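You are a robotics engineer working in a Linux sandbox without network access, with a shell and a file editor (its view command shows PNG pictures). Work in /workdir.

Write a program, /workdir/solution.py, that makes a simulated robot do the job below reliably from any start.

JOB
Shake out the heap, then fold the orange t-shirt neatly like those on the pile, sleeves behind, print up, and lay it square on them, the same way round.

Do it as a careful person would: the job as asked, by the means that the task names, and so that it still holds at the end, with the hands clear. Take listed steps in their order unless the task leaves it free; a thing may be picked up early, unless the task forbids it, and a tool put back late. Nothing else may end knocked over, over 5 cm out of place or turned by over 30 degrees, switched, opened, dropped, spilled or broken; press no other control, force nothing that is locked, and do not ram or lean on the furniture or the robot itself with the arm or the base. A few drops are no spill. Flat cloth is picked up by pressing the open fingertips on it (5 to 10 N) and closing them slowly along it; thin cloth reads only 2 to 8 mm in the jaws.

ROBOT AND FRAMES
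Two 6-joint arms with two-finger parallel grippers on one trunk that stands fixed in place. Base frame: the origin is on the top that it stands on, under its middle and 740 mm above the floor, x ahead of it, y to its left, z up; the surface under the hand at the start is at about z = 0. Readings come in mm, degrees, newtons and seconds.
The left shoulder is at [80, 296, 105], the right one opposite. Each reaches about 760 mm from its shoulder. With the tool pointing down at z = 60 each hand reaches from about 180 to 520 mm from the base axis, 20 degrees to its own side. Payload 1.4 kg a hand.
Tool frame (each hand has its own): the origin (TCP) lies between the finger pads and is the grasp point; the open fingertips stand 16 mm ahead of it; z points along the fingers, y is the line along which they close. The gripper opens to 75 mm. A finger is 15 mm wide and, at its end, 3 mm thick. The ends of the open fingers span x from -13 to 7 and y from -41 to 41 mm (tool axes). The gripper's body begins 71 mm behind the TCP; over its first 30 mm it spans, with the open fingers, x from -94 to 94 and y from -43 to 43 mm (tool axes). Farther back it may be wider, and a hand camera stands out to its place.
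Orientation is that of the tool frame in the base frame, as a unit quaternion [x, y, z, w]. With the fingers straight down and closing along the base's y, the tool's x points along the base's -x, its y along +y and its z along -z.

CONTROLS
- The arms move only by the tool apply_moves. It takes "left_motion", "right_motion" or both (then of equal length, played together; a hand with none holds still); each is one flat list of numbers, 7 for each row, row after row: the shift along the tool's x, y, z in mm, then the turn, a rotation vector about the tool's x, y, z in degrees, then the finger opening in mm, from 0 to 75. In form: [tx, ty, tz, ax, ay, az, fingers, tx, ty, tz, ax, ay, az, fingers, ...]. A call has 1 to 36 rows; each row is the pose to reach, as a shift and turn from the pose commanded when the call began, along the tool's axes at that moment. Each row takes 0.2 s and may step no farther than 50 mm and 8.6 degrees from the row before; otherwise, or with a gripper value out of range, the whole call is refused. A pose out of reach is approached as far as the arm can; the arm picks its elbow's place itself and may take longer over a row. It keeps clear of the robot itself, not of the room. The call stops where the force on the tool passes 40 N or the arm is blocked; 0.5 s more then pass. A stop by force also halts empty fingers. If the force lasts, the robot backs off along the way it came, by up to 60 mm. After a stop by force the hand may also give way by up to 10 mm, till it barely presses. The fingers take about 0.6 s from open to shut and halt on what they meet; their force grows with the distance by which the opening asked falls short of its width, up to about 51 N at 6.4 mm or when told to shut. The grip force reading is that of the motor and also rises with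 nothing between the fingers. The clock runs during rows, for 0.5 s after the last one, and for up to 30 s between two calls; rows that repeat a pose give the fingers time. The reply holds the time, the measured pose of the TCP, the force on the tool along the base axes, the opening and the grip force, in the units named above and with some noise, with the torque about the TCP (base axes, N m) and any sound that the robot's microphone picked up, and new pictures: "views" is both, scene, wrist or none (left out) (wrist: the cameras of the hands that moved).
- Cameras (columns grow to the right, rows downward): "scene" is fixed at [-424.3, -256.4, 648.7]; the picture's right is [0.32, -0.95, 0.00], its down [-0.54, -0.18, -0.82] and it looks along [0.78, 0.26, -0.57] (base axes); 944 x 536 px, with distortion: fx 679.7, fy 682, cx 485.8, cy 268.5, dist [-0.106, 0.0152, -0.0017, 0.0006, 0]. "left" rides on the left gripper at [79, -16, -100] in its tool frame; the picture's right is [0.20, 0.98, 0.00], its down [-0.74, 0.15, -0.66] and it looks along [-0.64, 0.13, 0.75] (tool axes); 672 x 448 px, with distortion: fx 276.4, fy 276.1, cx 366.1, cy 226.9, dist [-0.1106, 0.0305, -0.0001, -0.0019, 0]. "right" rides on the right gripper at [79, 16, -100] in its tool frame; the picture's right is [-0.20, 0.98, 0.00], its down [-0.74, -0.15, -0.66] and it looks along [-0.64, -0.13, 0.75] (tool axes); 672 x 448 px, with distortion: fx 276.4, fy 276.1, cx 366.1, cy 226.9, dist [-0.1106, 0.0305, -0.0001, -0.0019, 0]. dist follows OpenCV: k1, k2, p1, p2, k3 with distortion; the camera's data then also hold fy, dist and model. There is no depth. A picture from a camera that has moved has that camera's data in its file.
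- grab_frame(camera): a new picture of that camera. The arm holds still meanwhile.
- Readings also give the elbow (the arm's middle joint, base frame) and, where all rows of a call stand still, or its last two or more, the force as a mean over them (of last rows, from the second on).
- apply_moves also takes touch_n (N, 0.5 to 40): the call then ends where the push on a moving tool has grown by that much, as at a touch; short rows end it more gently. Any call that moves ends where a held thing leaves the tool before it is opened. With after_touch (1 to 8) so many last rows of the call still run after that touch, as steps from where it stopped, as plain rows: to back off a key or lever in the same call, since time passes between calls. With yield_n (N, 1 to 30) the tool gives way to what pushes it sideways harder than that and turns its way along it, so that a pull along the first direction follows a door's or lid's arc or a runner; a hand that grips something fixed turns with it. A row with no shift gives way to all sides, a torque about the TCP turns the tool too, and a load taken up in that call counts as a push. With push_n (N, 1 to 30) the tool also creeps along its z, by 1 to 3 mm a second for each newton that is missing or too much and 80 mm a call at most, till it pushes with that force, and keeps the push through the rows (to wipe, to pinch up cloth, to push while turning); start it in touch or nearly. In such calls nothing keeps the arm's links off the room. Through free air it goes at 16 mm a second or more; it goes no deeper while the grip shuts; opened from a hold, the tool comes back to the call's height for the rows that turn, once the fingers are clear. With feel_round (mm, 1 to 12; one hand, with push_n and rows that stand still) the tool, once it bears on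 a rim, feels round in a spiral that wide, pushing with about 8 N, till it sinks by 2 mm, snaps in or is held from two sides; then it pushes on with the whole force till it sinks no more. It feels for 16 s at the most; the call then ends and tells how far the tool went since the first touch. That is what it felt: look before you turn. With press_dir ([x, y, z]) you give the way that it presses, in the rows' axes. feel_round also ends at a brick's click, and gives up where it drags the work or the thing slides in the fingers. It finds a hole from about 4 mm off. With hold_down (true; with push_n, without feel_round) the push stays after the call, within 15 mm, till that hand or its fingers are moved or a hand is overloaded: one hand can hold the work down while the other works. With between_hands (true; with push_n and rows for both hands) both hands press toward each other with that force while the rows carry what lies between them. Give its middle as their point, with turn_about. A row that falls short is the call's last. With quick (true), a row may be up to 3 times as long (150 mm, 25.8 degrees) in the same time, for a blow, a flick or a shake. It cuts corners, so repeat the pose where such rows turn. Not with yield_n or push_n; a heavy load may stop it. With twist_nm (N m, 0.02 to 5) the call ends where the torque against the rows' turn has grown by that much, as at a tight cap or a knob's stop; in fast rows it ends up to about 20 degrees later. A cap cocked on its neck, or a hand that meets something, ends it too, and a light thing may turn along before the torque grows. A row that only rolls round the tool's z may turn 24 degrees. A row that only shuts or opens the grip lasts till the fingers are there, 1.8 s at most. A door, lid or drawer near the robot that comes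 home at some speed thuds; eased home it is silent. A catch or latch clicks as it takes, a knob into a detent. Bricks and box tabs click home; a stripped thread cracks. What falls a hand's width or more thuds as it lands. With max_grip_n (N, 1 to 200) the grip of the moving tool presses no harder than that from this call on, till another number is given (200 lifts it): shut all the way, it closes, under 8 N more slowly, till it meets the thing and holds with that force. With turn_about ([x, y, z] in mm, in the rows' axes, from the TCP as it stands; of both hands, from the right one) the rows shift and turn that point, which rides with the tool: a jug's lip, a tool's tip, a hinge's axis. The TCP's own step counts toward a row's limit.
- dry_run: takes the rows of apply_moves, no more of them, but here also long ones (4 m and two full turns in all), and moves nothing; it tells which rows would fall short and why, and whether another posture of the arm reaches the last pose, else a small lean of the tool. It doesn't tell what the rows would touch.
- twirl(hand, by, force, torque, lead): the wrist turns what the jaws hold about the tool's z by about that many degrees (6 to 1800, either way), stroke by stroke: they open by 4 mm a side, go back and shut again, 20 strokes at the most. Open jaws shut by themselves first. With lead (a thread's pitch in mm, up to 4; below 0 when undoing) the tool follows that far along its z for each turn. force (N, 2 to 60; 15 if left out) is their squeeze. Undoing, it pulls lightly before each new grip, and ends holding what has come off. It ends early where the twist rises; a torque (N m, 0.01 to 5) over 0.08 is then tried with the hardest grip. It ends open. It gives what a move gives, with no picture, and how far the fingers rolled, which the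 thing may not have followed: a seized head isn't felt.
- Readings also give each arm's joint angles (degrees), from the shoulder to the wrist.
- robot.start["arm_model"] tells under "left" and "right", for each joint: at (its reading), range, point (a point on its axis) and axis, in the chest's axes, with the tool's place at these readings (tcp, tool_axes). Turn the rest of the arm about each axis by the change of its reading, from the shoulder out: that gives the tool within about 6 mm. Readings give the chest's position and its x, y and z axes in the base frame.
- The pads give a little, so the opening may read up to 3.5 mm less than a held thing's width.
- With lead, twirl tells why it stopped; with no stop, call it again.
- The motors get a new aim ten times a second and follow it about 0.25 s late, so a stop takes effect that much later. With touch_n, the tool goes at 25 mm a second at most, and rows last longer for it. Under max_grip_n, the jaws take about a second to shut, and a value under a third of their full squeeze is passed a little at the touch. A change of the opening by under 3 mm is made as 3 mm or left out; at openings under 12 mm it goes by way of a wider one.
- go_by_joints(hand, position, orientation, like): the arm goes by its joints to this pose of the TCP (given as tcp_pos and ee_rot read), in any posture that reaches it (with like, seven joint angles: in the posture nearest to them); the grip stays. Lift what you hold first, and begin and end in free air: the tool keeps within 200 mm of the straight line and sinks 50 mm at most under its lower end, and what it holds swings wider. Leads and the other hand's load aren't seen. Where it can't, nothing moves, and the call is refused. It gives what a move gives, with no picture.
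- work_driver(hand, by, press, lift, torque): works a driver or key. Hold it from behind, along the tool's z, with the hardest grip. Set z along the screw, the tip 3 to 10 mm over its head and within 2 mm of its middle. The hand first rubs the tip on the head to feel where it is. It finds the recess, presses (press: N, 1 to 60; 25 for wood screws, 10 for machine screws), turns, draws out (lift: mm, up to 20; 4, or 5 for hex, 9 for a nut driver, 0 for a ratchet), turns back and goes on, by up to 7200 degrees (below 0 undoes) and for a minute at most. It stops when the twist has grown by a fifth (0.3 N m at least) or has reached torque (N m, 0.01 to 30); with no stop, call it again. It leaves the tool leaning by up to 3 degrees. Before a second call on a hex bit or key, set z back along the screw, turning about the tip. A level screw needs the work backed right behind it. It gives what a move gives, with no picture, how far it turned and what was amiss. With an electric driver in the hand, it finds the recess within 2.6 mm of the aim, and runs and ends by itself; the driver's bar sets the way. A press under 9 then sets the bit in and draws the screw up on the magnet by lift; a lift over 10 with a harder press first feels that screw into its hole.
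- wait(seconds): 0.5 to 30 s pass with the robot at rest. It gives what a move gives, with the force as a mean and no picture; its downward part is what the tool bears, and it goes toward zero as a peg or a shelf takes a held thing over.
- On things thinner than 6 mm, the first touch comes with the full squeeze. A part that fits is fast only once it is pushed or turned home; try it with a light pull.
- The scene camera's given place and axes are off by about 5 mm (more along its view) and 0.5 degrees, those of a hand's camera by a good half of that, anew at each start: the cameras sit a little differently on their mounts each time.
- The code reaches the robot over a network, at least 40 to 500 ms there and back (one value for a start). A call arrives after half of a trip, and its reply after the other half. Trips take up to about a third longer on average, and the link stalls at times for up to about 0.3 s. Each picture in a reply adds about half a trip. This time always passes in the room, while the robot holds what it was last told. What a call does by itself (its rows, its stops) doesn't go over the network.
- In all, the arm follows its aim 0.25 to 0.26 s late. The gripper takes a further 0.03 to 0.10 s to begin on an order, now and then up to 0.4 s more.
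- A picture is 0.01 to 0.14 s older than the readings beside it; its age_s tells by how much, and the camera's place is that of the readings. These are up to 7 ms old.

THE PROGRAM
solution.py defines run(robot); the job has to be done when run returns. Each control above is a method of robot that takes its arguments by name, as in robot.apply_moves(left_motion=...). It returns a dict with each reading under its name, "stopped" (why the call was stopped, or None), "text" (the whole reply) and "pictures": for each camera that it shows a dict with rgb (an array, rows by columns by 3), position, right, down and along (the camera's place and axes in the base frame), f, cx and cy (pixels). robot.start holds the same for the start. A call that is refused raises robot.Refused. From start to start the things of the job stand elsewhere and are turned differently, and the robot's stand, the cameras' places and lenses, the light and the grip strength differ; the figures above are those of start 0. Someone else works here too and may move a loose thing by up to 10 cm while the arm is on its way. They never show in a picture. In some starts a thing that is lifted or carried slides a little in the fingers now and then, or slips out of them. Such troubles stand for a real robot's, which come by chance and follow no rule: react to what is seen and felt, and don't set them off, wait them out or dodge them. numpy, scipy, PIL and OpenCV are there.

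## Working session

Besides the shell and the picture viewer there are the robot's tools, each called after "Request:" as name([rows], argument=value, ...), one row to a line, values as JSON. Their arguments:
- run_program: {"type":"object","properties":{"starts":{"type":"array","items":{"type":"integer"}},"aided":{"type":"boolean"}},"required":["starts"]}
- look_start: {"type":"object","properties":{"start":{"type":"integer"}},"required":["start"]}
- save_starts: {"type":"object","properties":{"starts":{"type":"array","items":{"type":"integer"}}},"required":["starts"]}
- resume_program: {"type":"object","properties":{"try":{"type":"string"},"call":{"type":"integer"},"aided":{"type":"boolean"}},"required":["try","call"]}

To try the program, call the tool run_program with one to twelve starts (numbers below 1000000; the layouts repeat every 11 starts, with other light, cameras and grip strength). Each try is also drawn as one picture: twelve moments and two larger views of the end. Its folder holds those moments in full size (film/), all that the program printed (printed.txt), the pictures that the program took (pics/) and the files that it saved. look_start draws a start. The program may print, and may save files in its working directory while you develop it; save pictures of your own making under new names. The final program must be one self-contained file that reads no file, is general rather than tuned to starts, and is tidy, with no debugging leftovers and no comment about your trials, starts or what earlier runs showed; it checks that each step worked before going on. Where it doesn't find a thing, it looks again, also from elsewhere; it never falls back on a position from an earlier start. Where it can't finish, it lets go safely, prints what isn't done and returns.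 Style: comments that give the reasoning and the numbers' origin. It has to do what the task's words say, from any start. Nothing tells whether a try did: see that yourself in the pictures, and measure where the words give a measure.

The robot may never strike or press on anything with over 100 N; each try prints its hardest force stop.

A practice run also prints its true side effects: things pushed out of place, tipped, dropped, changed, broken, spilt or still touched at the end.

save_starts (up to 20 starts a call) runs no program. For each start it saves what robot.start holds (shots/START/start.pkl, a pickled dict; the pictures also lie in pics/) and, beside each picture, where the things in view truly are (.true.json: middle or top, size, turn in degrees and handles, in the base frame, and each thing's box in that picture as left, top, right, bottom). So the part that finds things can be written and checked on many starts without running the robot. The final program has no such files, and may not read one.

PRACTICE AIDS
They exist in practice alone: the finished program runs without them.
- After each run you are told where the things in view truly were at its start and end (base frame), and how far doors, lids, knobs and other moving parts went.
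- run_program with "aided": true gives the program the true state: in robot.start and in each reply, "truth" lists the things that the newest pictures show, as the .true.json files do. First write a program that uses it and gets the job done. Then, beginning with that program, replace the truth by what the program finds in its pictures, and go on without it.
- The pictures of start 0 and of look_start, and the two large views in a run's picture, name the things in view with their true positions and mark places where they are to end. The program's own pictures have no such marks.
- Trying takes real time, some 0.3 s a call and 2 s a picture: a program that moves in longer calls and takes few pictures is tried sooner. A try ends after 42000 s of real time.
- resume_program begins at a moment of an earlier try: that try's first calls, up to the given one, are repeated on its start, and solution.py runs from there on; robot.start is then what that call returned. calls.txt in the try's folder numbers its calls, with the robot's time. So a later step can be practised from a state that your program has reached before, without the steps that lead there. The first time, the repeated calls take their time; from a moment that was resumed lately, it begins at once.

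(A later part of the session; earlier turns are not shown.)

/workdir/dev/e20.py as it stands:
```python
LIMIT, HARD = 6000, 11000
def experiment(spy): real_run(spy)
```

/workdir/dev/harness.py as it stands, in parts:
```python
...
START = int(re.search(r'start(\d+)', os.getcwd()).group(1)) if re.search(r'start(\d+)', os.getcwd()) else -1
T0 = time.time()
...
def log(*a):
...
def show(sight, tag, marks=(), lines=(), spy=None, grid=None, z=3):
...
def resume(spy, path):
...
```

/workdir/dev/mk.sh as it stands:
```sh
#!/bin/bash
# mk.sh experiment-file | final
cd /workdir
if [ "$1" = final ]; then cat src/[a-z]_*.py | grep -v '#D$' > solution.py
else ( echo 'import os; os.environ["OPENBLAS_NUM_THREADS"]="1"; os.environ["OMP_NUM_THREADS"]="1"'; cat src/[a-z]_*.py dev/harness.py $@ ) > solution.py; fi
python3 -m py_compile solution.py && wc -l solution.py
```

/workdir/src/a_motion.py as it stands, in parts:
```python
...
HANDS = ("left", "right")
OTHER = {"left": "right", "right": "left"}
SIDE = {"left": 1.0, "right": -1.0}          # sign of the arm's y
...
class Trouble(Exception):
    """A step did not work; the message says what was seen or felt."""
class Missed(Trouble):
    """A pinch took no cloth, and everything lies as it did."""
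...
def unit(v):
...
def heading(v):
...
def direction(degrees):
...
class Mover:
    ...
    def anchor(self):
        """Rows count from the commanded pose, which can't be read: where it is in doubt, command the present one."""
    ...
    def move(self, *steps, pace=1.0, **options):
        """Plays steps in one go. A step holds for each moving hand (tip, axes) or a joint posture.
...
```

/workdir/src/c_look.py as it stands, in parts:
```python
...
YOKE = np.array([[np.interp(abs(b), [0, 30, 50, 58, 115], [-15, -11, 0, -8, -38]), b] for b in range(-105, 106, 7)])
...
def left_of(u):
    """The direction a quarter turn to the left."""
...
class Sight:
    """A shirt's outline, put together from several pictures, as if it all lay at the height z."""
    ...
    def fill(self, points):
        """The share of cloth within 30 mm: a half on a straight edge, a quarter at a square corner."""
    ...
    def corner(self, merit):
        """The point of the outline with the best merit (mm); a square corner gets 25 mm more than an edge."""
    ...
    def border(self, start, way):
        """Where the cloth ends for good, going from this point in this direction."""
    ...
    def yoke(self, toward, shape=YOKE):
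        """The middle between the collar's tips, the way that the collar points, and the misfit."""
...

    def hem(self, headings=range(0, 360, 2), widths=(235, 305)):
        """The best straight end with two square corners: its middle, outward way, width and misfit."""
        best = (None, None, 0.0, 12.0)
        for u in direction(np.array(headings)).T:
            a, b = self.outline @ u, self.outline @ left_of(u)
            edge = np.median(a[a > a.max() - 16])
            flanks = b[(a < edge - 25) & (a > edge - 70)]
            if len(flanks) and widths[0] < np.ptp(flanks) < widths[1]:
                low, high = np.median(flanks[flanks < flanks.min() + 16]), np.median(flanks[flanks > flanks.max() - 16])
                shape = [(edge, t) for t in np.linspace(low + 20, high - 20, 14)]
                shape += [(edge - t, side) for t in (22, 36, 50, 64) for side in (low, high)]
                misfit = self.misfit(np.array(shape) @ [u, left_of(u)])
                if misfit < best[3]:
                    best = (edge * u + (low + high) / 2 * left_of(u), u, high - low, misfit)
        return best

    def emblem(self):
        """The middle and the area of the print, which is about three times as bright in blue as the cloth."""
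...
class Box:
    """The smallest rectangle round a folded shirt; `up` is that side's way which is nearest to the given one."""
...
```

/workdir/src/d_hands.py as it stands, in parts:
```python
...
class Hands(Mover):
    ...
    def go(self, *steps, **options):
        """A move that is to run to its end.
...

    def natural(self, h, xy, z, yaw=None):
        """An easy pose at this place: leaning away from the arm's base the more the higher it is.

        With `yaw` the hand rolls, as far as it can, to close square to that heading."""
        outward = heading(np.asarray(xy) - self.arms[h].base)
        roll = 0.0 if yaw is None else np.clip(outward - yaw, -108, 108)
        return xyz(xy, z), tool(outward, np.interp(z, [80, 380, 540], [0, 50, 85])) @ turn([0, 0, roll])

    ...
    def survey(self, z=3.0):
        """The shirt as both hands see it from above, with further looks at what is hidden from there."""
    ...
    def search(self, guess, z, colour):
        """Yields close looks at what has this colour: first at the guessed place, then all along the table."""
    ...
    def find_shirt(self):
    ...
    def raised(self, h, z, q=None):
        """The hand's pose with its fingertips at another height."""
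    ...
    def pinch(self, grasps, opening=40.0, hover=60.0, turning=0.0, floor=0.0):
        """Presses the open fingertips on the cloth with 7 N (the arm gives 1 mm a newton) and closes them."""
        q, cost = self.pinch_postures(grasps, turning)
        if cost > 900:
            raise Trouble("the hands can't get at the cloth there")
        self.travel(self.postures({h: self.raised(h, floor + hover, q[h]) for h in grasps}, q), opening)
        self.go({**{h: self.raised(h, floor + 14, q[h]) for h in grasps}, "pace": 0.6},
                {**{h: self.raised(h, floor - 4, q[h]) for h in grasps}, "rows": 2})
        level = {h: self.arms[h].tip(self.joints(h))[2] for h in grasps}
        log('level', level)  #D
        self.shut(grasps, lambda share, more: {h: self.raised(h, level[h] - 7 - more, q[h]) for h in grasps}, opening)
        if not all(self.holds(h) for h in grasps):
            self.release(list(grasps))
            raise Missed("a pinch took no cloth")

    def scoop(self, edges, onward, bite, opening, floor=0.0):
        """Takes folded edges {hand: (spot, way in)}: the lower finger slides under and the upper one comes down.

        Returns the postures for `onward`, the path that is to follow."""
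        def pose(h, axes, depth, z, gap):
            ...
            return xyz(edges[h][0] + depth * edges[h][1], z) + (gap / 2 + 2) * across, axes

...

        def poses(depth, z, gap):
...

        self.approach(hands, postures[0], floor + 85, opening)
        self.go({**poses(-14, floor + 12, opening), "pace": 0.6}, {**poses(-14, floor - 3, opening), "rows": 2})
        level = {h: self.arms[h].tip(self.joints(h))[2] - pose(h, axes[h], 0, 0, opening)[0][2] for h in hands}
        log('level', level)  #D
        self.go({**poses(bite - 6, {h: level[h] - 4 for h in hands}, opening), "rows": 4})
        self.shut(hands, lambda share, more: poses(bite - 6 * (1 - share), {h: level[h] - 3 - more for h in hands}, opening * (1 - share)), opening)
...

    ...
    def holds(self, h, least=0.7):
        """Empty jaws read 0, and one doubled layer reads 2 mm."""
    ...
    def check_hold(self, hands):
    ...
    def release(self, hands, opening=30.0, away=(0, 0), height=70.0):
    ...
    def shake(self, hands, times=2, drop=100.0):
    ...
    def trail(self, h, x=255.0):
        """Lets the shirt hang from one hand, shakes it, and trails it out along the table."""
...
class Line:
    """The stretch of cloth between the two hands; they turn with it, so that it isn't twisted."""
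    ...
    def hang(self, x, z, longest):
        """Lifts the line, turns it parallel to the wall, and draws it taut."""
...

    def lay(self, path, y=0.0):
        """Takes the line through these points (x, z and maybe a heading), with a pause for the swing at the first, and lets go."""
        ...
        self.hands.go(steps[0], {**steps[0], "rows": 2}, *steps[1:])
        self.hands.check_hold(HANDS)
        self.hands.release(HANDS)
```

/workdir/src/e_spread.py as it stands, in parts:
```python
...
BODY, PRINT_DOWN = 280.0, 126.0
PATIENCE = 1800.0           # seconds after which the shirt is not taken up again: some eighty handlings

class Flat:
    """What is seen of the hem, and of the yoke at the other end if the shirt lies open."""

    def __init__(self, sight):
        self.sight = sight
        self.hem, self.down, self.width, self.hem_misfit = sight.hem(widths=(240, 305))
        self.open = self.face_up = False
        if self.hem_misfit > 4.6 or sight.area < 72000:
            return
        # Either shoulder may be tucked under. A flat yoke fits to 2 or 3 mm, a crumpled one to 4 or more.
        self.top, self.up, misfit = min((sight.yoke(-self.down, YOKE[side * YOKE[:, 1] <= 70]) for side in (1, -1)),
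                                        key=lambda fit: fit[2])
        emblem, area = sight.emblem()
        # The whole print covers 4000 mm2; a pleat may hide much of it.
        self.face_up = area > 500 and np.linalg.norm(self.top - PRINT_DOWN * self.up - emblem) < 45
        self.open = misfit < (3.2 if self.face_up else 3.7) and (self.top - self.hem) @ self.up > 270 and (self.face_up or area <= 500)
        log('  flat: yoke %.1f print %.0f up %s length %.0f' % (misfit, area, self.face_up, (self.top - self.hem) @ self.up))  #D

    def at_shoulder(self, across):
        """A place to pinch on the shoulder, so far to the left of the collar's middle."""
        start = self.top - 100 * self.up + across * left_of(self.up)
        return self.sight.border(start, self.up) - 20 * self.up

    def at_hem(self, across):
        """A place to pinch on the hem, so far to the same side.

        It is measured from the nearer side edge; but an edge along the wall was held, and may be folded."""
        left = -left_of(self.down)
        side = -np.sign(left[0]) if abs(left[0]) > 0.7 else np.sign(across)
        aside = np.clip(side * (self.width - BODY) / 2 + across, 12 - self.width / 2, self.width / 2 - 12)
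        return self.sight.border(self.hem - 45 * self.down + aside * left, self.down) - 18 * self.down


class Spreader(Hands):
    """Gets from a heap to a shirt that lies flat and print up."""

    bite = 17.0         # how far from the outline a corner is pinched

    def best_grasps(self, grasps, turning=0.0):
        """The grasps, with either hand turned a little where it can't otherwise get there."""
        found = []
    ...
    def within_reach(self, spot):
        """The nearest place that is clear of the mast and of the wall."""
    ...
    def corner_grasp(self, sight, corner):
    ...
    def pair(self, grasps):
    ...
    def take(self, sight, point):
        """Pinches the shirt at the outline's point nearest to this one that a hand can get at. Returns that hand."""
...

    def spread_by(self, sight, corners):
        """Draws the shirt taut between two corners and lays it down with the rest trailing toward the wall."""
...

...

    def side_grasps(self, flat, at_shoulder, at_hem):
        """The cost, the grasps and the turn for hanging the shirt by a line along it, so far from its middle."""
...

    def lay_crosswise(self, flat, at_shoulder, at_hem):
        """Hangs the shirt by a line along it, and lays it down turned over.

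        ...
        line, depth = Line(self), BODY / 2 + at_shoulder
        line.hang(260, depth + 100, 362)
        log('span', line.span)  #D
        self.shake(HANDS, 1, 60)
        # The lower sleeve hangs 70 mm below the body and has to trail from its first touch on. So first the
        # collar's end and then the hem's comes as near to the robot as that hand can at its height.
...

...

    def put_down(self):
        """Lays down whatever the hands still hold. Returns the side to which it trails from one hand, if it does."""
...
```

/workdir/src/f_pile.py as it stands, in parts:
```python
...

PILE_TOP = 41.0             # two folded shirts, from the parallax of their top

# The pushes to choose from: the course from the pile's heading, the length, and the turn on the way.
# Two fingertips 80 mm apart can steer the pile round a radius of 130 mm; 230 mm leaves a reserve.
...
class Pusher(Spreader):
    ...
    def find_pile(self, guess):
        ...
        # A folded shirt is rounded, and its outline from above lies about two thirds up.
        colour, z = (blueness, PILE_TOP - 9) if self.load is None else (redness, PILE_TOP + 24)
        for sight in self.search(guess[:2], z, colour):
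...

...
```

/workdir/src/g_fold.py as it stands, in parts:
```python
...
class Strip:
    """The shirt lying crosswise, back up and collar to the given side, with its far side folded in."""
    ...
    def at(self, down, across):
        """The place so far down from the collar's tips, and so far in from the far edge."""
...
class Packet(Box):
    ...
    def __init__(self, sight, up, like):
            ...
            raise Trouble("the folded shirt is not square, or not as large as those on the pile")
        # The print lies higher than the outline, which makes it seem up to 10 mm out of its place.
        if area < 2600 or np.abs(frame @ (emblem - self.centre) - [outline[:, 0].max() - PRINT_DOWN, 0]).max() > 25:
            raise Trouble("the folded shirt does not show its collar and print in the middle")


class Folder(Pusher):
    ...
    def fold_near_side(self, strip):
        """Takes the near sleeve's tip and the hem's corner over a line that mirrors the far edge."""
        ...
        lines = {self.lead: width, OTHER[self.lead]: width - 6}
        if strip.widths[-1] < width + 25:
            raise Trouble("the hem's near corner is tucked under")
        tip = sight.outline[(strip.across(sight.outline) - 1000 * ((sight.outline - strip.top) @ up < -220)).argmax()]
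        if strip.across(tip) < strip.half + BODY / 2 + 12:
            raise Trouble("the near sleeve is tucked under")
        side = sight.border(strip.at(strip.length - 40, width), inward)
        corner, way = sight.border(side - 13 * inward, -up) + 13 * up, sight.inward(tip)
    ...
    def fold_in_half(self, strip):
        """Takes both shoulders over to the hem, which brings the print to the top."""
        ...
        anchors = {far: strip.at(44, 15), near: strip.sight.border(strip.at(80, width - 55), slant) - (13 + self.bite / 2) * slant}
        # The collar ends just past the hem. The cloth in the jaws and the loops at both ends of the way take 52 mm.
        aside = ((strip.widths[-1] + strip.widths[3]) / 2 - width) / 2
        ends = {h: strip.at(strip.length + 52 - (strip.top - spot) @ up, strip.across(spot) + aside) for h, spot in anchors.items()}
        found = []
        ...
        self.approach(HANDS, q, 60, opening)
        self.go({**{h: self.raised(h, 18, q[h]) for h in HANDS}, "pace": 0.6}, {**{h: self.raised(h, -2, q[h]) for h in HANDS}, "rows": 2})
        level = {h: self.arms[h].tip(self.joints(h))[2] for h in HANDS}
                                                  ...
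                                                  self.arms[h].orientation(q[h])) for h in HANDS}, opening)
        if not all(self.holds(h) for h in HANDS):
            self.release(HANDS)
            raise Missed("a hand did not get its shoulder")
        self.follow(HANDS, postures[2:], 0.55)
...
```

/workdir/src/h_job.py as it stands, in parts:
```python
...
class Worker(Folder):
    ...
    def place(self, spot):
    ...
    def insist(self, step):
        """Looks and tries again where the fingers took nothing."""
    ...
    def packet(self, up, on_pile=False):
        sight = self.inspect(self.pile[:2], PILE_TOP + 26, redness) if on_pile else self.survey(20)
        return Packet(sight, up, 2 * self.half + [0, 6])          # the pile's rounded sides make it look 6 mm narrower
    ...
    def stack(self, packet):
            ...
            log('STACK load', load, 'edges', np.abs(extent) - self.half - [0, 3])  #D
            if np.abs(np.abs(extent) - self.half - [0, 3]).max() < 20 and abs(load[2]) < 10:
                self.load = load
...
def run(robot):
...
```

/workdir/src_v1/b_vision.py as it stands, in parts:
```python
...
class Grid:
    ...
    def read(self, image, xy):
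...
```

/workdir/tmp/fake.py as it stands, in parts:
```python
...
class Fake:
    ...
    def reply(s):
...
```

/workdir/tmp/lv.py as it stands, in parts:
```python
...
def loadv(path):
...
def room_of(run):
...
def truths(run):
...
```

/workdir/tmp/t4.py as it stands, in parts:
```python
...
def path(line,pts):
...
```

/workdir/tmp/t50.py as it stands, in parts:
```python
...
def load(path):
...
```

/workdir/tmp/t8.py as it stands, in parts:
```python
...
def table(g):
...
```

```bash
cd /workdir; cp -r src src_v2; python - <<'EOF'
import re
def sub(path, a, b, n=1):
    s=open(path).read(); assert s.count(a)>=1, (path,a); assert n!=1 or s.count(a)==1,(path,a,s.count(a)); open(path,'w').write(s.replace(a,b))
def between(path, a, b, new):
    s=open(path).read(); i=s.index(a); j=s.index(b,i); open(path,'w').write(s[:i]+new+s[j:])
E='src/e_spread.py'; D='src/d_hands.py'; G='src/g_fold.py'; H='src/h_job.py'; F='src/f_pile.py'
between(E,'class Flat:','class Spreader',
'''class Flat:
    """What is seen of the hem, and of the yoke at the other end if the shirt lies open."""

    def __init__(self, sight):
        self.sight = sight
        self.hem, self.down, width, misfit = sight.hem()
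        # A hem with a corner folded in is narrower; so are many other edges, and it has to fit better.
        self.hem_misfit = misfit + 1.4 * (width < 232)
        self.open = self.face_up = False
        if sight.area < 72000:
            return
        # The whole print covers 4000 mm2; a pleat may hide much of it.
        (emblem, area), found = sight.emblem(), []
        ways = direction(heading(Box(sight, direction(0)).up) + np.arange(0, 360, 90)).T
        # A flat yoke fits to 2 or 3 mm and a crumpled one to 4 or more; without a hem across from it, it must fit well.
        for down, limit in [(way, 2.6) for way in ways] + [(self.down, 3.2 if area > 500 else 3.7)] * int(misfit < 4.6):
            for side in (1, -1):            # either shoulder may be tucked under
                top, up, off = sight.yoke(-down, YOKE[side * YOKE[:, 1] <= 70])
                hem = sight.border(sight.centre, down)
                if off < limit and (top - hem) @ up > 270 and (area <= 500 or np.linalg.norm(top - PRINT_DOWN * up - emblem) < 45):
                    found.append((off - limit, top, up, hem, down))
        if found:
            _, self.top, self.up, self.hem, self.down = min(found, key=lambda f: f[0])
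            self.open, self.face_up = True, area > 500
            log('  flat: yoke %.1f print %.0f up %s length %.0f' % (_, area, self.face_up, (self.top - self.hem) @ self.up))  #D

    def at_shoulder(self, across):
        """A place to pinch on the shoulder, so far to the left of the collar's middle, if the cloth reaches there."""
        start, out = self.top - 100 * self.up, np.sign(across) * left_of(self.up)
        room = (self.sight.border(start, out) - start) @ out - 14
        return self.sight.border(start + min(abs(across), room) * out, self.up) - 20 * self.up

    def at_hem(self, across):
        """A place to pinch on the hem, so far to the same side, as measured from that side's edge."""
        out = -np.sign(across) * left_of(self.down)
        edge = self.sight.border(self.hem - 50 * self.down, out)
        return self.sight.border(edge - (BODY / 2 - abs(across)) * out, self.down) - 18 * self.down


''')
sub('src/c_look.py','''    def hem(self, headings=range(0, 360, 2), widths=(235, 305)):''','''    def hem(self):''')
sub('src/c_look.py','for u in direction(np.array(headings)).T:','for u in direction(np.arange(0, 360, 2)).T:')
sub('src/c_look.py','widths[0] < np.ptp(flanks) < widths[1]','190 < np.ptp(flanks) < 305')
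between(E,'    def spread_by(','    def side_grasps(',
'''    def spread_by(self, sight, pairs, lengthwise):
        """Draws the shirt taut by the first pair of corners within reach, and lays it down with the rest trailing.

        If they prove no farther apart than the hem's, it is laid `lengthwise` if that is wanted. Returns how it was laid."""
        grasps = min((self.best_grasps(self.pair([self.corner_grasp(sight, c) for c in corners])) for corners in pairs),
                     key=lambda f: max(f[0], 300))[1]
        show(sight, 'spread', [g[0] for g in grasps.values()], spy=self.robot)  #D
        self.pinch(grasps, opening=38)
        line = Line(self)
        line.hang(290, 370, 445)
        log('span', line.span)  #D
        if lengthwise and 215 < line.span < BODY + 8:
            self.go(line.at((280, 0), 400))
            self.lay_lengthwise(line)
            return "lengthwise"
        x, far = np.interp(line.span, [260, 440], [135, 185]), self.room.far - 50       # a long line has to clear the arms' feet
        line.lay([(far, 370), (far, 300), (x + 10, 90), (x, 14)])
        return "spread"

    def hang_by_hem(self, flat):
        """The same face stays up if the left hand takes the first grasp; that is wanted if it is the print's."""
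        grasps = [(self.within_reach(flat.at_hem(across)), heading(flat.down)) for across in (-118, 118)]
        found = [self.best_grasps(dict(zip(HANDS, order))) + (order is grasps,) for order in (grasps, grasps[::-1])
                 if order[0][0][1] > order[1][0][1] - 120]
        grasps = min(found, key=lambda f: f[0] + 400 * (flat.open and f[2] != flat.face_up))[1]
        show(flat.sight, 'hem', [g[0] for g in grasps.values()], spy=self.robot)  #D
        self.pinch(grasps, opening=36)
        line = Line(self)
        line.hang(280, 400, BODY + 5)
        log('span', line.span)  #D
        return line

    def lay_lengthwise(self, line):
        """Shakes the shirt as it hangs by one end, and lays it away from the robot.

        It is longer than the table is deep, so a pleat below the print takes up the rest."""
        self.shake(HANDS, 1)
        length, near, far = 365.0, 122.0, self.room.far - 62
        back = (length - 5 - (far - near)) / 2          # the pleat is three layers thick
        turn_at = near + 0.6 * length
        line.lay([(near, length), (near + 60, length - 60), (turn_at, 0.4 * length),
                  (turn_at - back, 0.4 * length - back), (far, 10)])

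''')
sub(E,'line.hang(260, depth + 100, 362)','line.hang(320, depth + 100, 362)')
between(E,'        # The lower sleeve hangs 70 mm','    def put_down(',
'''        # The lower sleeve hangs 70 mm below the body and has to land nearer to the robot than a hand can come at
        # that height, or the body is laid on it. So it is flung there, and then the hem's end comes in as well.
        line.lay([(147, depth + 72, 90 + 9 * side), (148, depth + 2, 90 - 4 * side), (self.room.far - 67, 10)], -8 * side, fling=True)

    def trailing_corners(self, sight, done):
        """The pairs of corners to go on with, the better one first.

        They are those on the wall's side. Where only one trails after a spread, or a sleeve does,
        the other is an end of the spread line."""
        x, y = sight.outline.T
        ends = [sight.corner(side * y - 1000 * (x > x.min() + 110)) for side in (1, -1)]
        start = max(x.max() - 130, max(ends[0][0], ends[1][0]) + 35 if done[-1] == "spread" else 0)
        if x.max() < start + 25:
            return []
        corners = [sight.corner(sight.outline @ unit([1.2, side]) - 1000 * (x < start)) for side in (1, -1)]
        gap, tip = np.linalg.norm(corners[0] - corners[1]), max(corners, key=lambda corner: corner[0])
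        # A trailing sleeve leaves a notch at the armpit; the hem's end has none.
        trailing = sight.outline[x > start].astype(np.float32)
        notch = max(cv2.pointPolygonTest(cv2.convexHull(trailing), tuple(map(float, p)), True) for p in trailing)
        log('  notch %.0f gap %.0f' % (notch, gap), 100 * sight.fill(corners))  #D
        hem_like = 235 < gap < 310 and notch < 17 and abs(corners[0][0] - corners[1][0]) < 95 and tip[0] - np.mean(ends, 0)[0] > 100
        if hem_like or np.ptp(x) > 255 and gap > 150:
            return [corners]
        # A hem's corner hangs nearer to the other one than to the collar. A sleeve's, which is 205 mm from the
        # collar's farther tip, goes better with the other sleeve; but that guess is not made twice running.
        sleeve = 190 < gap < 216 and done.count("spread") % 2 == 1
        return [[tip, end] for end in sorted(ends, key=lambda end: np.linalg.norm(end - tip), reverse=bool(sleeve))]

    def shake_out(self):
        """Hanging from any point, a shirt's lowest point is a corner; held by two corners it shows others.

        That leads from corner to corner to the hem, by which the whole shirt can be laid flat."""
        done, tail = [], None           # the steps since the shirt last hung from one hand, and the side it trailed to
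        while self.reply["time"] < PATIENCE:
            sight = self.find_shirt()
            flat, ends, last = Flat(sight), sight.ends(), done[-1] if done else None
            length, laid = np.linalg.norm(ends[0] - ends[1]), last in ("lengthwise", "crosswise")
            log('  after', last, 'hem %.1f area %.0f ends %.0f' % (flat.hem_misfit, sight.area, length))  #D
            if time.time() - T0 > LIMIT: raise SystemError('wall limit')  #D
            # Only these two ways of laying leave the side that is to be taken free of folds.
            final = flat.face_up and laid
            across = (96, 88) if final else (128, 128)
            lengthwise, hopeful = done[-2:] != ["lengthwise"] * 2, last != "failed" and len(done) < 10
            try:
                ready = flat.open and self.side_grasps(flat, *across)[0] < 600
                if ready and final:
                    return flat
                if last == "trail":
                    pairs = [ends] if length > (385 if len(done) == 1 else 340) else []
                else:
                    pairs = self.trailing_corners(sight, done) if done and hopeful and done.count("spread") < 6 else []
                if ready and last != "failed" and done.count("crosswise") < 4:
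                    self.lay_crosswise(flat, *across)
                    done.append("crosswise")
                elif flat.hem_misfit < (3.6 if last in (None, "trail") else 4.6) and sight.area > 50000 and lengthwise and hopeful:
                    self.lay_lengthwise(self.hang_by_hem(flat))
                    done.append("lengthwise")
                elif pairs:
                    done.append(self.spread_by(sight, pairs, lengthwise))
                else:
                    merit = SIDE[tail] * sight.outline[:, 1] if last == "trail" else np.linalg.norm(sight.outline - sight.centre, axis=1)
                    h = self.take(sight, sight.corner(merit))
                    self.trail(h)
                    done, tail = done + ["trail"] if last == "trail" else ["trail"], OTHER[h]
                self.bite = Spreader.bite
            except Missed:
                log('MISSED')  #D
                self.bite += 9
                if self.bite > 40:
                    done, self.bite = ["failed"], Spreader.bite
            except Trouble:
                log('TROUBLE', traceback.format_exc().splitlines()[-1])  #D
                tail = self.put_down()
                done = ["trail"] if tail else ["failed"]
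        raise Trouble("the shirt could not be laid flat")

''')
between(D,'    def lay(self, path','        self.hands.check_hold(HANDS)\n        self.hands.release',
'''    def lay(self, path, y=0.0, fling=False):
        """Takes the line through these points (x, z and maybe a heading) and lets go.

        It pauses for the swing at the first. Or it flings: 0.4 s to the first, which swings the cloth's end out
        ahead, and 0.4 s to the second, which sets that end down a quarter of a swing later."""
        steps = [self.at((x, y), *rest) for x, *rest in path]
        if fling:
            self.hands.go(*[{**step, "rows": 2} for step in steps[:2]], *[{**step, "pace": 0.7 / 3} for step in steps[2:]], quick=True)
        else:
            self.hands.go(steps[0], {**steps[0], "rows": 2}, *steps[1:], pace=0.7)
''')
sub(D,'''    def natural(self, h''','''    def press(self, *steps):
        """A gentle move against the table. A brief jolt may stop it there; it is then taken up once more."""
        if self.move(*steps):
            self.anchor()
            self.go(*self.unplayed)

    def natural(self, h''')
sub(D,'''        self.go({**{h: self.raised(h, floor + 14, q[h]) for h in grasps}, "pace": 0.6},
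                {**''','''        self.press({**{h: self.raised(h, floor + 14, q[h]) for h in grasps}, "pace": 0.6},
                   {**''')
sub(D,'self.go({**poses(-14, floor + 12','self.press({**poses(-14, floor + 12')
sub(D,'self.go({**poses(bite - 6,','self.press({**poses(bite - 6,')
sub(G,'self.go({**{h: self.raised(h, 18, q[h])','self.press({**{h: self.raised(h, 18, q[h])')
between(G,'        tip = sight.outline[(strip.across','        side = sight.border(strip.at(strip.length - 40',
'''        # The sleeve's upper corner, 120 mm down and 205 mm from the middle, draws the shoulder along; the lower one doesn't.
        tip = sight.outline[(strip.across(sight.outline) - 0.6 * np.abs((strip.top - sight.outline) @ up - 120)).argmax()]
        if strip.across(tip) < strip.half + 168:
            raise Trouble("the near sleeve is tucked under")
''')
sub(G,'''        if strip.widths[-1] < width + 25:
            raise Trouble("the hem's near corner is tucked under")
''','''        if not width + 25 < strip.widths[-1] < BODY - 25:
            raise Trouble("one of the hem's corners is not where it should be")
''')
sub(G,'''        # The collar ends just past the hem. The cloth in the jaws and the loops at both ends of the way take 52 mm.''','''        # The collar lies flat only well past the hem, and the cloth in the jaws and the loops take some 45 mm of the way.''')
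sub(G,'strip.length + 52 -','strip.length + 66 -')
sub(G,'''        if not all(self.holds(h) for h in HANDS):
            self.release(HANDS)
            raise Missed("a hand did not get its shoulder")''','''        if not all(self.holds(h, 2.2 if self.bite < 30 else 0.7) for h in HANDS):         # with its flap, it reads 2.6 mm or more
            self.release(HANDS)
            raise Missed("a hand did not get all layers of its shoulder")''')
sub(G,'''        # The print lies higher than the outline, which makes it seem up to 10 mm out of its place.
        if area < 2600 or np.abs(frame @ (emblem - self.centre) - [outline[:, 0].max() - PRINT_DOWN, 0]).max() > 25:''',
'''        # The collar droops over the hem, which brings its tips 12 mm nearer to the print.
        if area < 2600 or np.abs(frame @ (emblem - self.centre) - [outline[:, 0].max() - PRINT_DOWN + 12, 0]).max() > 25:''')
sub(F,'''PILE_TOP = 41.0             # two folded shirts, from the parallax of their top
''','''PILE_TOP = 41.0             # two folded shirts, from the parallax of their top
LOAD_OUTLINE = 58.0         # the height of the orange shirt's outline when it lies on them
''')
sub(F,'(redness, PILE_TOP + 24)','(redness, LOAD_OUTLINE)')
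sub(H,'PILE_TOP + 26, redness','LOAD_OUTLINE, redness')
sub(H,'abs(load[2]) < 10','abs(load[2]) < 14')
EOF
grep -n "\.hem(\|flat\.width" src/*.py; dev/mk.sh dev/e20.py
cat > tmp/t75.py <<'EOF'
import sys; sys.path.insert(0,'tmp')
from lv import *
ns['log']=lambda *a: None
import multiprocessing as mp
def job(run):
    out=[]; T=truths(run); room=room_of(run); txt=open(run+'/log.txt').read()
    for v,(tag,t) in T.items():
        m=re.search(r'view %d %s call \S* area (\d+)'%(v,tag),txt)
        if not(t and 'own_corners' in t and m and int(m.group(1))>50000) or tag in('fold1','half') or (run.endswith('029_start29') and v>11): continue
        s=Sight(loadv('%s/v%02d.pkl'%(run,v)),room); t0=time.time(); f=Flat(s); t0=time.time()-t0
        neck=np.array(t['neck'][:2]); H=np.array(t['own_corners'])[:2,:2]; r=''
        try:
            if f.open: r='OPEN up %d err %3.0f'%(f.face_up,np.linalg.norm(f.top-15*f.up-neck))+' hem128 %3.0f hem88 %3.0f sh %3.0f'%(np.linalg.norm(H-f.at_hem(-128),axis=1).min(),np.linalg.norm(H-f.at_hem(-88),axis=1).min(),np.linalg.norm(f.at_shoulder(-128)-neck))
            elif f.hem_misfit<4.6: r='hem '+str([round(np.linalg.norm(H-f.at_hem(a),axis=1).min()) for a in (-118,118)])
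        except Trouble as e: r+=' TROUBLE'
        if r or s.area>72000: out.append('%-12s %2d %-8s prev %-7s A%3.0f open%.2f hem %.1f %.1fs | %s'%(run[5:],v,tag,T.get(v-1,('',))[0],s.area/1000,t['lies_open'],f.hem_misfit,t0,r))
    return out
with mp.Pool(2) as p:
    for o in p.map(job,sorted(glob.glob('runs/029_*')+glob.glob('runs/031_*'))):
        for l in o: print(l)
EOF
time python tmp/t75.py > tmp/t75.txt; sort -t'|' -k2 -s tmp/t75.txt | cut -c5-
```

```text
src/e_spread.py:15:        self.hem, self.down, width, misfit = sight.hem()
1908 solution.py
start23  13 spread   prev side128 A 84 open0.70 hem 5.1 0.7s | 
start25  10 take     prev side128 A 75 open0.61 hem 6.2 0.4s | 
start34  13 spread   prev hem     A 75 open0.62 hem 6.7 0.6s | 
start35   8 spread   prev spread  A 80 open0.65 hem 5.1 0.6s | 
start43   8 hem      prev spread  A 74 open0.61 hem 5.0 0.5s | 
start31   6 side128  prev hem     A 90 open0.73 hem 2.8 0.6s | OPEN up 0 err   1 hem128  12 hem88  49 sh 138
start29  10 side128  prev spread  A 92 open0.75 hem 2.5 0.8s | OPEN up 0 err   1 hem128  16 hem88  42 sh 135
start23  14 spread   prev spread  A 81 open0.66 hem 4.4 0.7s | OPEN up 0 err   1 hem128  17 hem88  50 sh 137
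start29  11 side128  prev side128 A 92 open0.75 hem 2.3 0.7s | OPEN up 0 err   1 hem128  18 hem88  40 sh 137
start40   6 side128  prev hem     A 90 open0.73 hem 2.5 0.6s | OPEN up 0 err   1 hem128  25 hem88  62 sh 139
start23  16 strip    prev side91  A 82 open0.66 hem 5.4 0.7s | OPEN up 0 err   1 hem128  88 hem88  56 sh  58
start23  11 side128  prev hem     A 86 open0.70 hem 2.8 0.6s | OPEN up 0 err   2 hem128  32 hem88  69 sh 135
start23  12 side128  prev side128 A 90 open0.73 hem 3.2 0.7s | OPEN up 0 err   2 hem128  32 hem88  69 sh 136
start41   9 side128  prev hem     A 84 open0.68 hem 3.2 0.7s | OPEN up 0 err   3 hem128  20 hem88  59 sh 137
start39   7 side128  prev side128 A 87 open0.70 hem 2.3 0.8s | OPEN up 0 err   4 hem128  13 hem88  48 sh 140
start30  11 side128  prev spread  A 81 open0.65 hem 2.6 0.7s | OPEN up 0 err   4 hem128  14 hem88  48 sh 130
start44   8 side128  prev hem     A 90 open0.73 hem 2.0 0.6s | OPEN up 0 err   4 hem128  21 hem88  56 sh 134
start29   7 hem      prev hem     A 82 open0.66 hem 5.3 0.7s | OPEN up 0 err   4 hem128  29 hem88  26 sh 135
start39  10 take     prev strip   A 84 open0.69 hem 4.0 0.7s | OPEN up 0 err   5 hem128  11 hem88  39 sh 134
start37  17 side128  prev hem     A 80 open0.65 hem 2.3 0.8s | OPEN up 0 err   5 hem128  16 hem88  55 sh 144
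start4   13 side128  prev hem     A 92 open0.76 hem 2.7 0.8s | OPEN up 0 err   5 hem128  23 hem88  60 sh 139
start39  14 side128  prev hem     A 89 open0.72 hem 2.4 0.7s | OPEN up 0 err   5 hem128  25 hem88  62 sh 142
start35  13 take     prev strip   A 85 open0.69 hem 6.1 0.6s | OPEN up 0 err   5 hem128  42 hem88  12 sh 136
start39   9 strip    prev side96  A 84 open0.69 hem 3.7 0.8s | OPEN up 0 err   6 hem128  11 hem88  41 sh 133
start44  11 take     prev strip   A 85 open0.69 hem 3.7 0.7s | OPEN up 0 err   6 hem128  17 hem88  46 sh 131
start40   8 strip    prev side95  A 88 open0.71 hem 3.6 0.7s | OPEN up 0 err   6 hem128  20 hem88  47 sh 131
start43  12 take     prev spread  A 87 open0.69 hem 5.0 0.5s | OPEN up 0 err   6 hem128  26 hem88  21 sh 107
start35  12 strip    prev side97  A 85 open0.69 hem 6.7 0.6s | OPEN up 0 err   6 hem128  46 hem88  12 sh 134
start22   7 side128  prev hem     A 89 open0.72 hem 2.3 0.5s | OPEN up 0 err   7 hem128  21 hem88  57 sh 130
start37   8 strip    prev side95  A 90 open0.73 hem 3.3 0.7s | OPEN up 0 err   7 hem128  22 hem88  57 sh 129
start26  19 strip    prev side93  A 90 open0.72 hem 2.9 0.7s | OPEN up 0 err   7 hem128  44 hem88  17 sh 132
start39   6 side128  prev hem     A 84 open0.67 hem 2.6 0.7s | OPEN up 0 err   8 hem128  14 hem88  46 sh 137
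start39  18 strip    prev side96  A 91 open0.74 hem 3.0 0.7s | OPEN up 0 err   8 hem128  34 hem88  19 sh 131
start32  10 strip    prev side92  A 80 open0.68 hem 3.6 0.7s | OPEN up 0 err   9 hem128  25 hem88  58 sh 135
start26   7 strip    prev side93  A 77 open0.63 hem 4.0 0.7s | OPEN up 0 err   9 hem128  35 hem88  33 sh 142
start44  10 strip    prev side95  A 85 open0.69 hem 4.1 0.7s | OPEN up 0 err  10 hem128  17 hem88  48 sh 124
start42  15 strip    prev side95  A 83 open0.68 hem 3.4 0.6s | OPEN up 0 err  10 hem128  19 hem88  51 sh 129
start22  10 take     prev strip   A 77 open0.63 hem 4.3 0.5s | OPEN up 0 err  10 hem128  20 hem88  44 sh 128
start22   9 strip    prev side91  A 77 open0.63 hem 4.5 0.5s | OPEN up 0 err  11 hem128  20 hem88  45 sh 126
start41  11 strip    prev side97  A 85 open0.68 hem 3.7 0.7s | OPEN up 0 err  13 hem128  16 hem88  32 sh 125
start4    9 take     prev strip   A 84 open0.70 hem 4.2 0.5s | OPEN up 0 err  13 hem128  20 hem88  40 sh 132
start44  17 strip    prev side95  A 80 open0.66 hem 5.2 0.6s | OPEN up 0 err  13 hem128  53 hem88  10 sh 117
start4    8 strip    prev side96  A 84 open0.70 hem 4.2 0.7s | OPEN up 0 err  15 hem128  19 hem88  40 sh 127
start24   8 side128  prev hem     A 90 open0.74 hem 2.6 0.6s | OPEN up 0 err  19 hem128   5 hem88  38 sh 147
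start31   8 strip    prev side91  A 83 open0.67 hem 3.4 0.7s | OPEN up 0 err  21 hem128  23 hem88  23 sh 118
start43  10 side128  prev hem     A 78 open0.62 hem 3.0 0.7s | OPEN up 0 err  24 hem128  21 hem88  63 sh 114
start27  13 strip    prev side90  A 77 open0.62 hem 3.6 0.7s | OPEN up 0 err  24 hem128  30 hem88  31 sh 121
start25   9 side128  prev hem     A 73 open0.59 hem 4.2 0.5s | OPEN up 0 err  38 hem128  17 hem88  28 sh 168
start38  16 strip    prev side95  A 90 open0.72 hem 3.0 0.7s | OPEN up 0 err  81 hem128  14 hem88  50 sh 152
start38  15 side95   prev spread  A 89 open0.72 hem 2.2 0.7s | OPEN up 1 err   0 hem128  18 hem88  47 sh 144
start37  18 spread   prev side128 A 93 open0.76 hem 6.7 0.6s | OPEN up 1 err   2 hem128   7 hem88  41 sh 141
start42  14 side95   prev hem     A 79 open0.65 hem 4.2 0.7s | OPEN up 1 err   2 hem128  10 hem88  48 sh 133
start23  15 side91   prev spread  A 95 open0.77 hem 2.6 0.7s | OPEN up 1 err   2 hem128  22 hem88  34 sh 138
start32   9 side92   prev hem     A 95 open0.77 hem 4.2 0.8s | OPEN up 1 err   3 hem128  11 hem88  37 sh 135
start27  12 side90   prev hem     A 87 open0.70 hem 2.4 0.7s | OPEN up 1 err   3 hem128  12 hem88  41 sh 139
start22   8 side91   prev side128 A 96 open0.78 hem 2.6 0.5s | OPEN up 1 err   3 hem128  16 hem88  43 sh 146
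start41  10 side97   prev side128 A 99 open0.80 hem 2.7 0.8s | OPEN up 1 err   3 hem128  17 hem88  31 sh 137
start27   6 side90   prev hem     A 92 open0.74 hem 3.0 0.7s | OPEN up 1 err   3 hem128  17 hem88  51 sh 138
start40   7 side95   prev side128 A 99 open0.80 hem 2.8 0.6s | OPEN up 1 err   3 hem128  20 hem88  54 sh 134
start43  11 spread   prev side128 A 88 open0.71 hem 5.9 0.7s | OPEN up 1 err   3 hem128  44 hem88  10 sh 135
start37   7 side95   prev hem     A 89 open0.71 hem 2.1 0.7s | OPEN up 1 err   4 hem128   7 hem88  47 sh 139
start39   8 side96   prev side128 A 93 open0.74 hem 2.0 0.7s | OPEN up 1 err   4 hem128  10 hem88  50 sh 133
start44   9 side95   prev side128 A 98 open0.78 hem 2.3 0.7s | OPEN up 1 err   4 hem128  13 hem88  35 sh 144
start4    7 side96   prev hem     A 87 open0.72 hem 2.6 0.8s | OPEN up 1 err   4 hem128  19 hem88  50 sh 137
start39  17 side96   prev spread  A 91 open0.74 hem 1.9 0.7s | OPEN up 1 err   5 hem128   8 hem88  33 sh 120
start26   6 side93   prev hem     A 91 open0.74 hem 2.1 0.7s | OPEN up 1 err   5 hem128  15 hem88  52 sh 132
start39  15 spread   prev side128 A 95 open0.75 hem 5.7 0.6s | OPEN up 1 err   6 hem128  11 hem88  38 sh 144
start24   9 side91   prev side128 A 90 open0.74 hem 3.1 0.6s | OPEN up 1 err   6 hem128  15 hem88  30 sh 152
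start44  16 side95   prev hem     A 77 open0.63 hem 2.1 0.7s | OPEN up 1 err   6 hem128  16 hem88  38 sh 141
start35  11 side97   prev hem     A 81 open0.66 hem 2.9 0.8s | OPEN up 1 err   8 hem128  17 hem88  43 sh 128
start31   7 side91   prev side128 A 95 open0.76 hem 3.1 0.7s | OPEN up 1 err   8 hem128  27 hem88  23 sh 161
start27  11 hem      prev spread  A 54 open0.45 hem 2.5 0.0s | hem [12, 20]
start31   5 hem      prev spread  A 69 open0.60 hem 2.0 0.0s | hem [14, 20]
start37  16 hem      prev spread  A 55 open0.46 hem 3.7 0.0s | hem [15, 4]
start34  12 hem      prev hem     A 78 open0.65 hem 3.9 0.7s | hem [16, 35]
start26  18 side93   prev hem     A 82 open0.66 hem 2.5 0.7s | hem [17, 23]
start35   9 hem      prev spread  A 68 open0.57 hem 3.7 0.0s | hem [18, 16]
start32   8 hem      prev spread  A 71 open0.67 hem 2.4 0.0s | hem [18, 23]
start36   7 spread   prev spread  A 79 open0.67 hem 3.8 0.6s | hem [19, 23]
start29   9 spread   prev spread  A 84 open0.67 hem 3.5 0.7s | hem [19, 29]
start24   7 hem      prev spread  A 66 open0.56 hem 2.2 0.0s | hem [2, 24]
start42   8 spread   prev spread  A 57 open0.47 hem 3.6 0.0s | hem [20, 18]
start25   8 hem      prev spread  A 77 open0.63 hem 3.2 0.4s | hem [20, 24]
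start4    6 hem      prev spread  A 72 open0.60 hem 2.4 0.7s | hem [20, 27]
start27   5 hem      prev spread  A 77 open0.64 hem 2.6 0.6s | hem [23, 15]
start35   6 hem      prev hem     A 87 open0.72 hem 2.6 0.7s | hem [23, 21]
start26  13 strip    prev half    A 68 open0.56 hem 4.0 0.0s | hem [23, 41]
start30  10 spread   prev hem     A 55 open0.46 hem 4.2 0.0s | hem [234, 28]
start26   5 hem      prev spread  A 67 open0.54 hem 2.6 0.0s | hem [24, 24]
start29   6 hem      prev spread  A 62 open0.55 hem 3.3 0.0s | hem [24, 30]
start26  15 take     prev half    A 68 open0.56 hem 4.0 0.0s | hem [24, 42]
start34  11 hem      prev spread  A 76 open0.63 hem 4.4 0.7s | hem [25, 27]
start37   6 hem      prev spread  A 66 open0.54 hem 2.3 0.0s | hem [25, 28]
start35  10 hem      prev hem     A 84 open0.70 hem 3.3 0.8s | hem [25, 33]
start26  11 strip    prev half    A 68 open0.56 hem 4.0 0.0s | hem [25, 40]
start41   8 hem      prev hem     A 87 open0.70 hem 3.7 0.7s | hem [25, 7]
start44  15 hem      prev hem     A 79 open0.64 hem 1.7 0.6s | hem [26, 22]
start39  13 hem      prev spread  A 71 open0.60 hem 2.5 0.0s | hem [27, 13]
start36  11 spread   prev spread  A 63 open0.54 hem 4.0 0.0s | hem [276, 362]
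start40   5 hem      prev spread  A 57 open0.47 hem 2.9 0.0s | hem [28, 17]
start23  10 hem      prev spread  A 76 open0.63 hem 2.4 0.6s | hem [28, 23]
start4   12 hem      prev spread  A 67 open0.58 hem 2.0 0.0s | hem [28, 24]
start36  14 take     prev spread  A 62 open0.51 hem 4.5 0.0s | hem [29, 12]
start35   7 spread   prev hem     A 78 open0.64 hem 2.9 0.8s | hem [29, 23]
start39  16 spread   prev spread  A 91 open0.72 hem 2.5 0.6s | hem [29, 9]
start29   8 spread   prev hem     A 79 open0.65 hem 3.7 0.7s | hem [297, 353]
start39   5 hem      prev spread  A 68 open0.59 hem 2.1 0.0s | hem [31, 8]
start44   7 hem      prev spread  A 69 open0.59 hem 2.4 0.0s | hem [32, 15]
start30   9 hem      prev hem     A 55 open0.46 hem 3.8 0.0s | hem [323, 289]
start22   6 hem      prev spread  A 66 open0.58 hem 3.5 0.0s | hem [34, 18]
start41   7 hem      prev spread  A 65 open0.57 hem 2.6 0.0s | hem [34, 8]
start27   7 strip    prev side90  A 77 open0.63 hem 4.1 0.6s | hem [358, 263]
start27   8 take     prev strip   A 77 open0.63 hem 4.1 0.7s | hem [358, 263]
start40  18 spread   prev spread  A 63 open0.49 hem 3.7 0.0s | hem [37, 21]
start43   9 hem      prev hem     A 75 open0.61 hem 4.0 0.6s | hem [38, 26]
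start44  14 hem      prev spread  A 78 open0.63 hem 4.5 0.7s | hem [6, 15]
real	0m45.282s
user	1m14.395s
sys	0m11.507s
```

```bash
cd /workdir; python - <<'EOF'
p='src/e_spread.py'; s=open(p).read()
a=s.index("            flat, ends, last = Flat(sight)"); b=s.index("                if ready and final:")
s=s[:a]+'''            ends, last = sight.ends(), done[-1] if done else None
            length = np.linalg.norm(ends[0] - ends[1])
            lengthwise, hopeful = done[-2:] != ["lengthwise"] * 2, last != "failed" and len(done) < 10
            if time.time() - T0 > LIMIT: raise SystemError('wall limit')  #D
            try:
                flat = Flat(sight)
                log('  after', last, 'hem %.1f area %.0f ends %.0f' % (flat.hem_misfit, sight.area, length))  #D
                # Only these two ways of laying leave the side that is to be taken free of folds.
                final = flat.face_up and last in ("lengthwise", "crosswise")
                across = (96, 88) if final else (128, 128)
                ready = flat.open and self.side_grasps(flat, *across)[0] < 600
'''+s[b:]
open(p,'w').write(s)
EOF
cat > dev/e24.py <<'EOF'
LIMIT, HARD = 25000, 30000
def experiment(spy):
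    w = resume(spy, '/workdir/runs/031_start%d/state.pkl' % START)
    w.half = np.array([97., 86.]); w.pile = np.array([215., -485, 0]); side = -1
    w.lay_crosswise(Flat(w.survey()), 96, 88)
    w.insist(lambda: w.fold_near_side(Strip(w.survey(8), side)))
    w.insist(lambda: w.fold_in_half(Strip(w.survey(10), side)))
    w.packet(direction(-90 * side))
EOF
dev/mk.sh dev/e24.py
```

```text
1915 solution.py
```

Request:
resume_program(try="031_start40", call=84, aided=true)

```text
start 40: the program ran to its end; ended at 284 s after 39 calls; force stops 0; side effects: none; picture: runs/034_start40/film.png
truly, at the start (base frame, mm): small orange t-shirt middle [169.0, -89.0, 22.0], its own corners (two of the hem, then the upper outer ends) [[148.0, -3.0, 2.0], [89.0, -74.0, 10.0], [88.0, -158.0, 15.0], [268.0, -51.0, 1.0]], the middle of its top edge [127.0, -190.0, 7.0], 24% lying open; folded blue t-shirt middle [131.0, -514.0, 30.0], turned -84.0 degrees; folded grey t-shirt middle [138.0, -518.0, 10.0], turned -87.0 degrees
truly, at the end (base frame, mm): small orange t-shirt middle [305.0, 158.0, 13.0], its own corners (two of the hem, then the upper outer ends) [[281.0, 229.0, 7.0], [335.0, 208.0, 6.0], [268.0, 205.0, 20.0], [316.0, 145.0, 10.0]], the middle of its top edge [303.0, 265.0, 4.0], 30% lying open
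```

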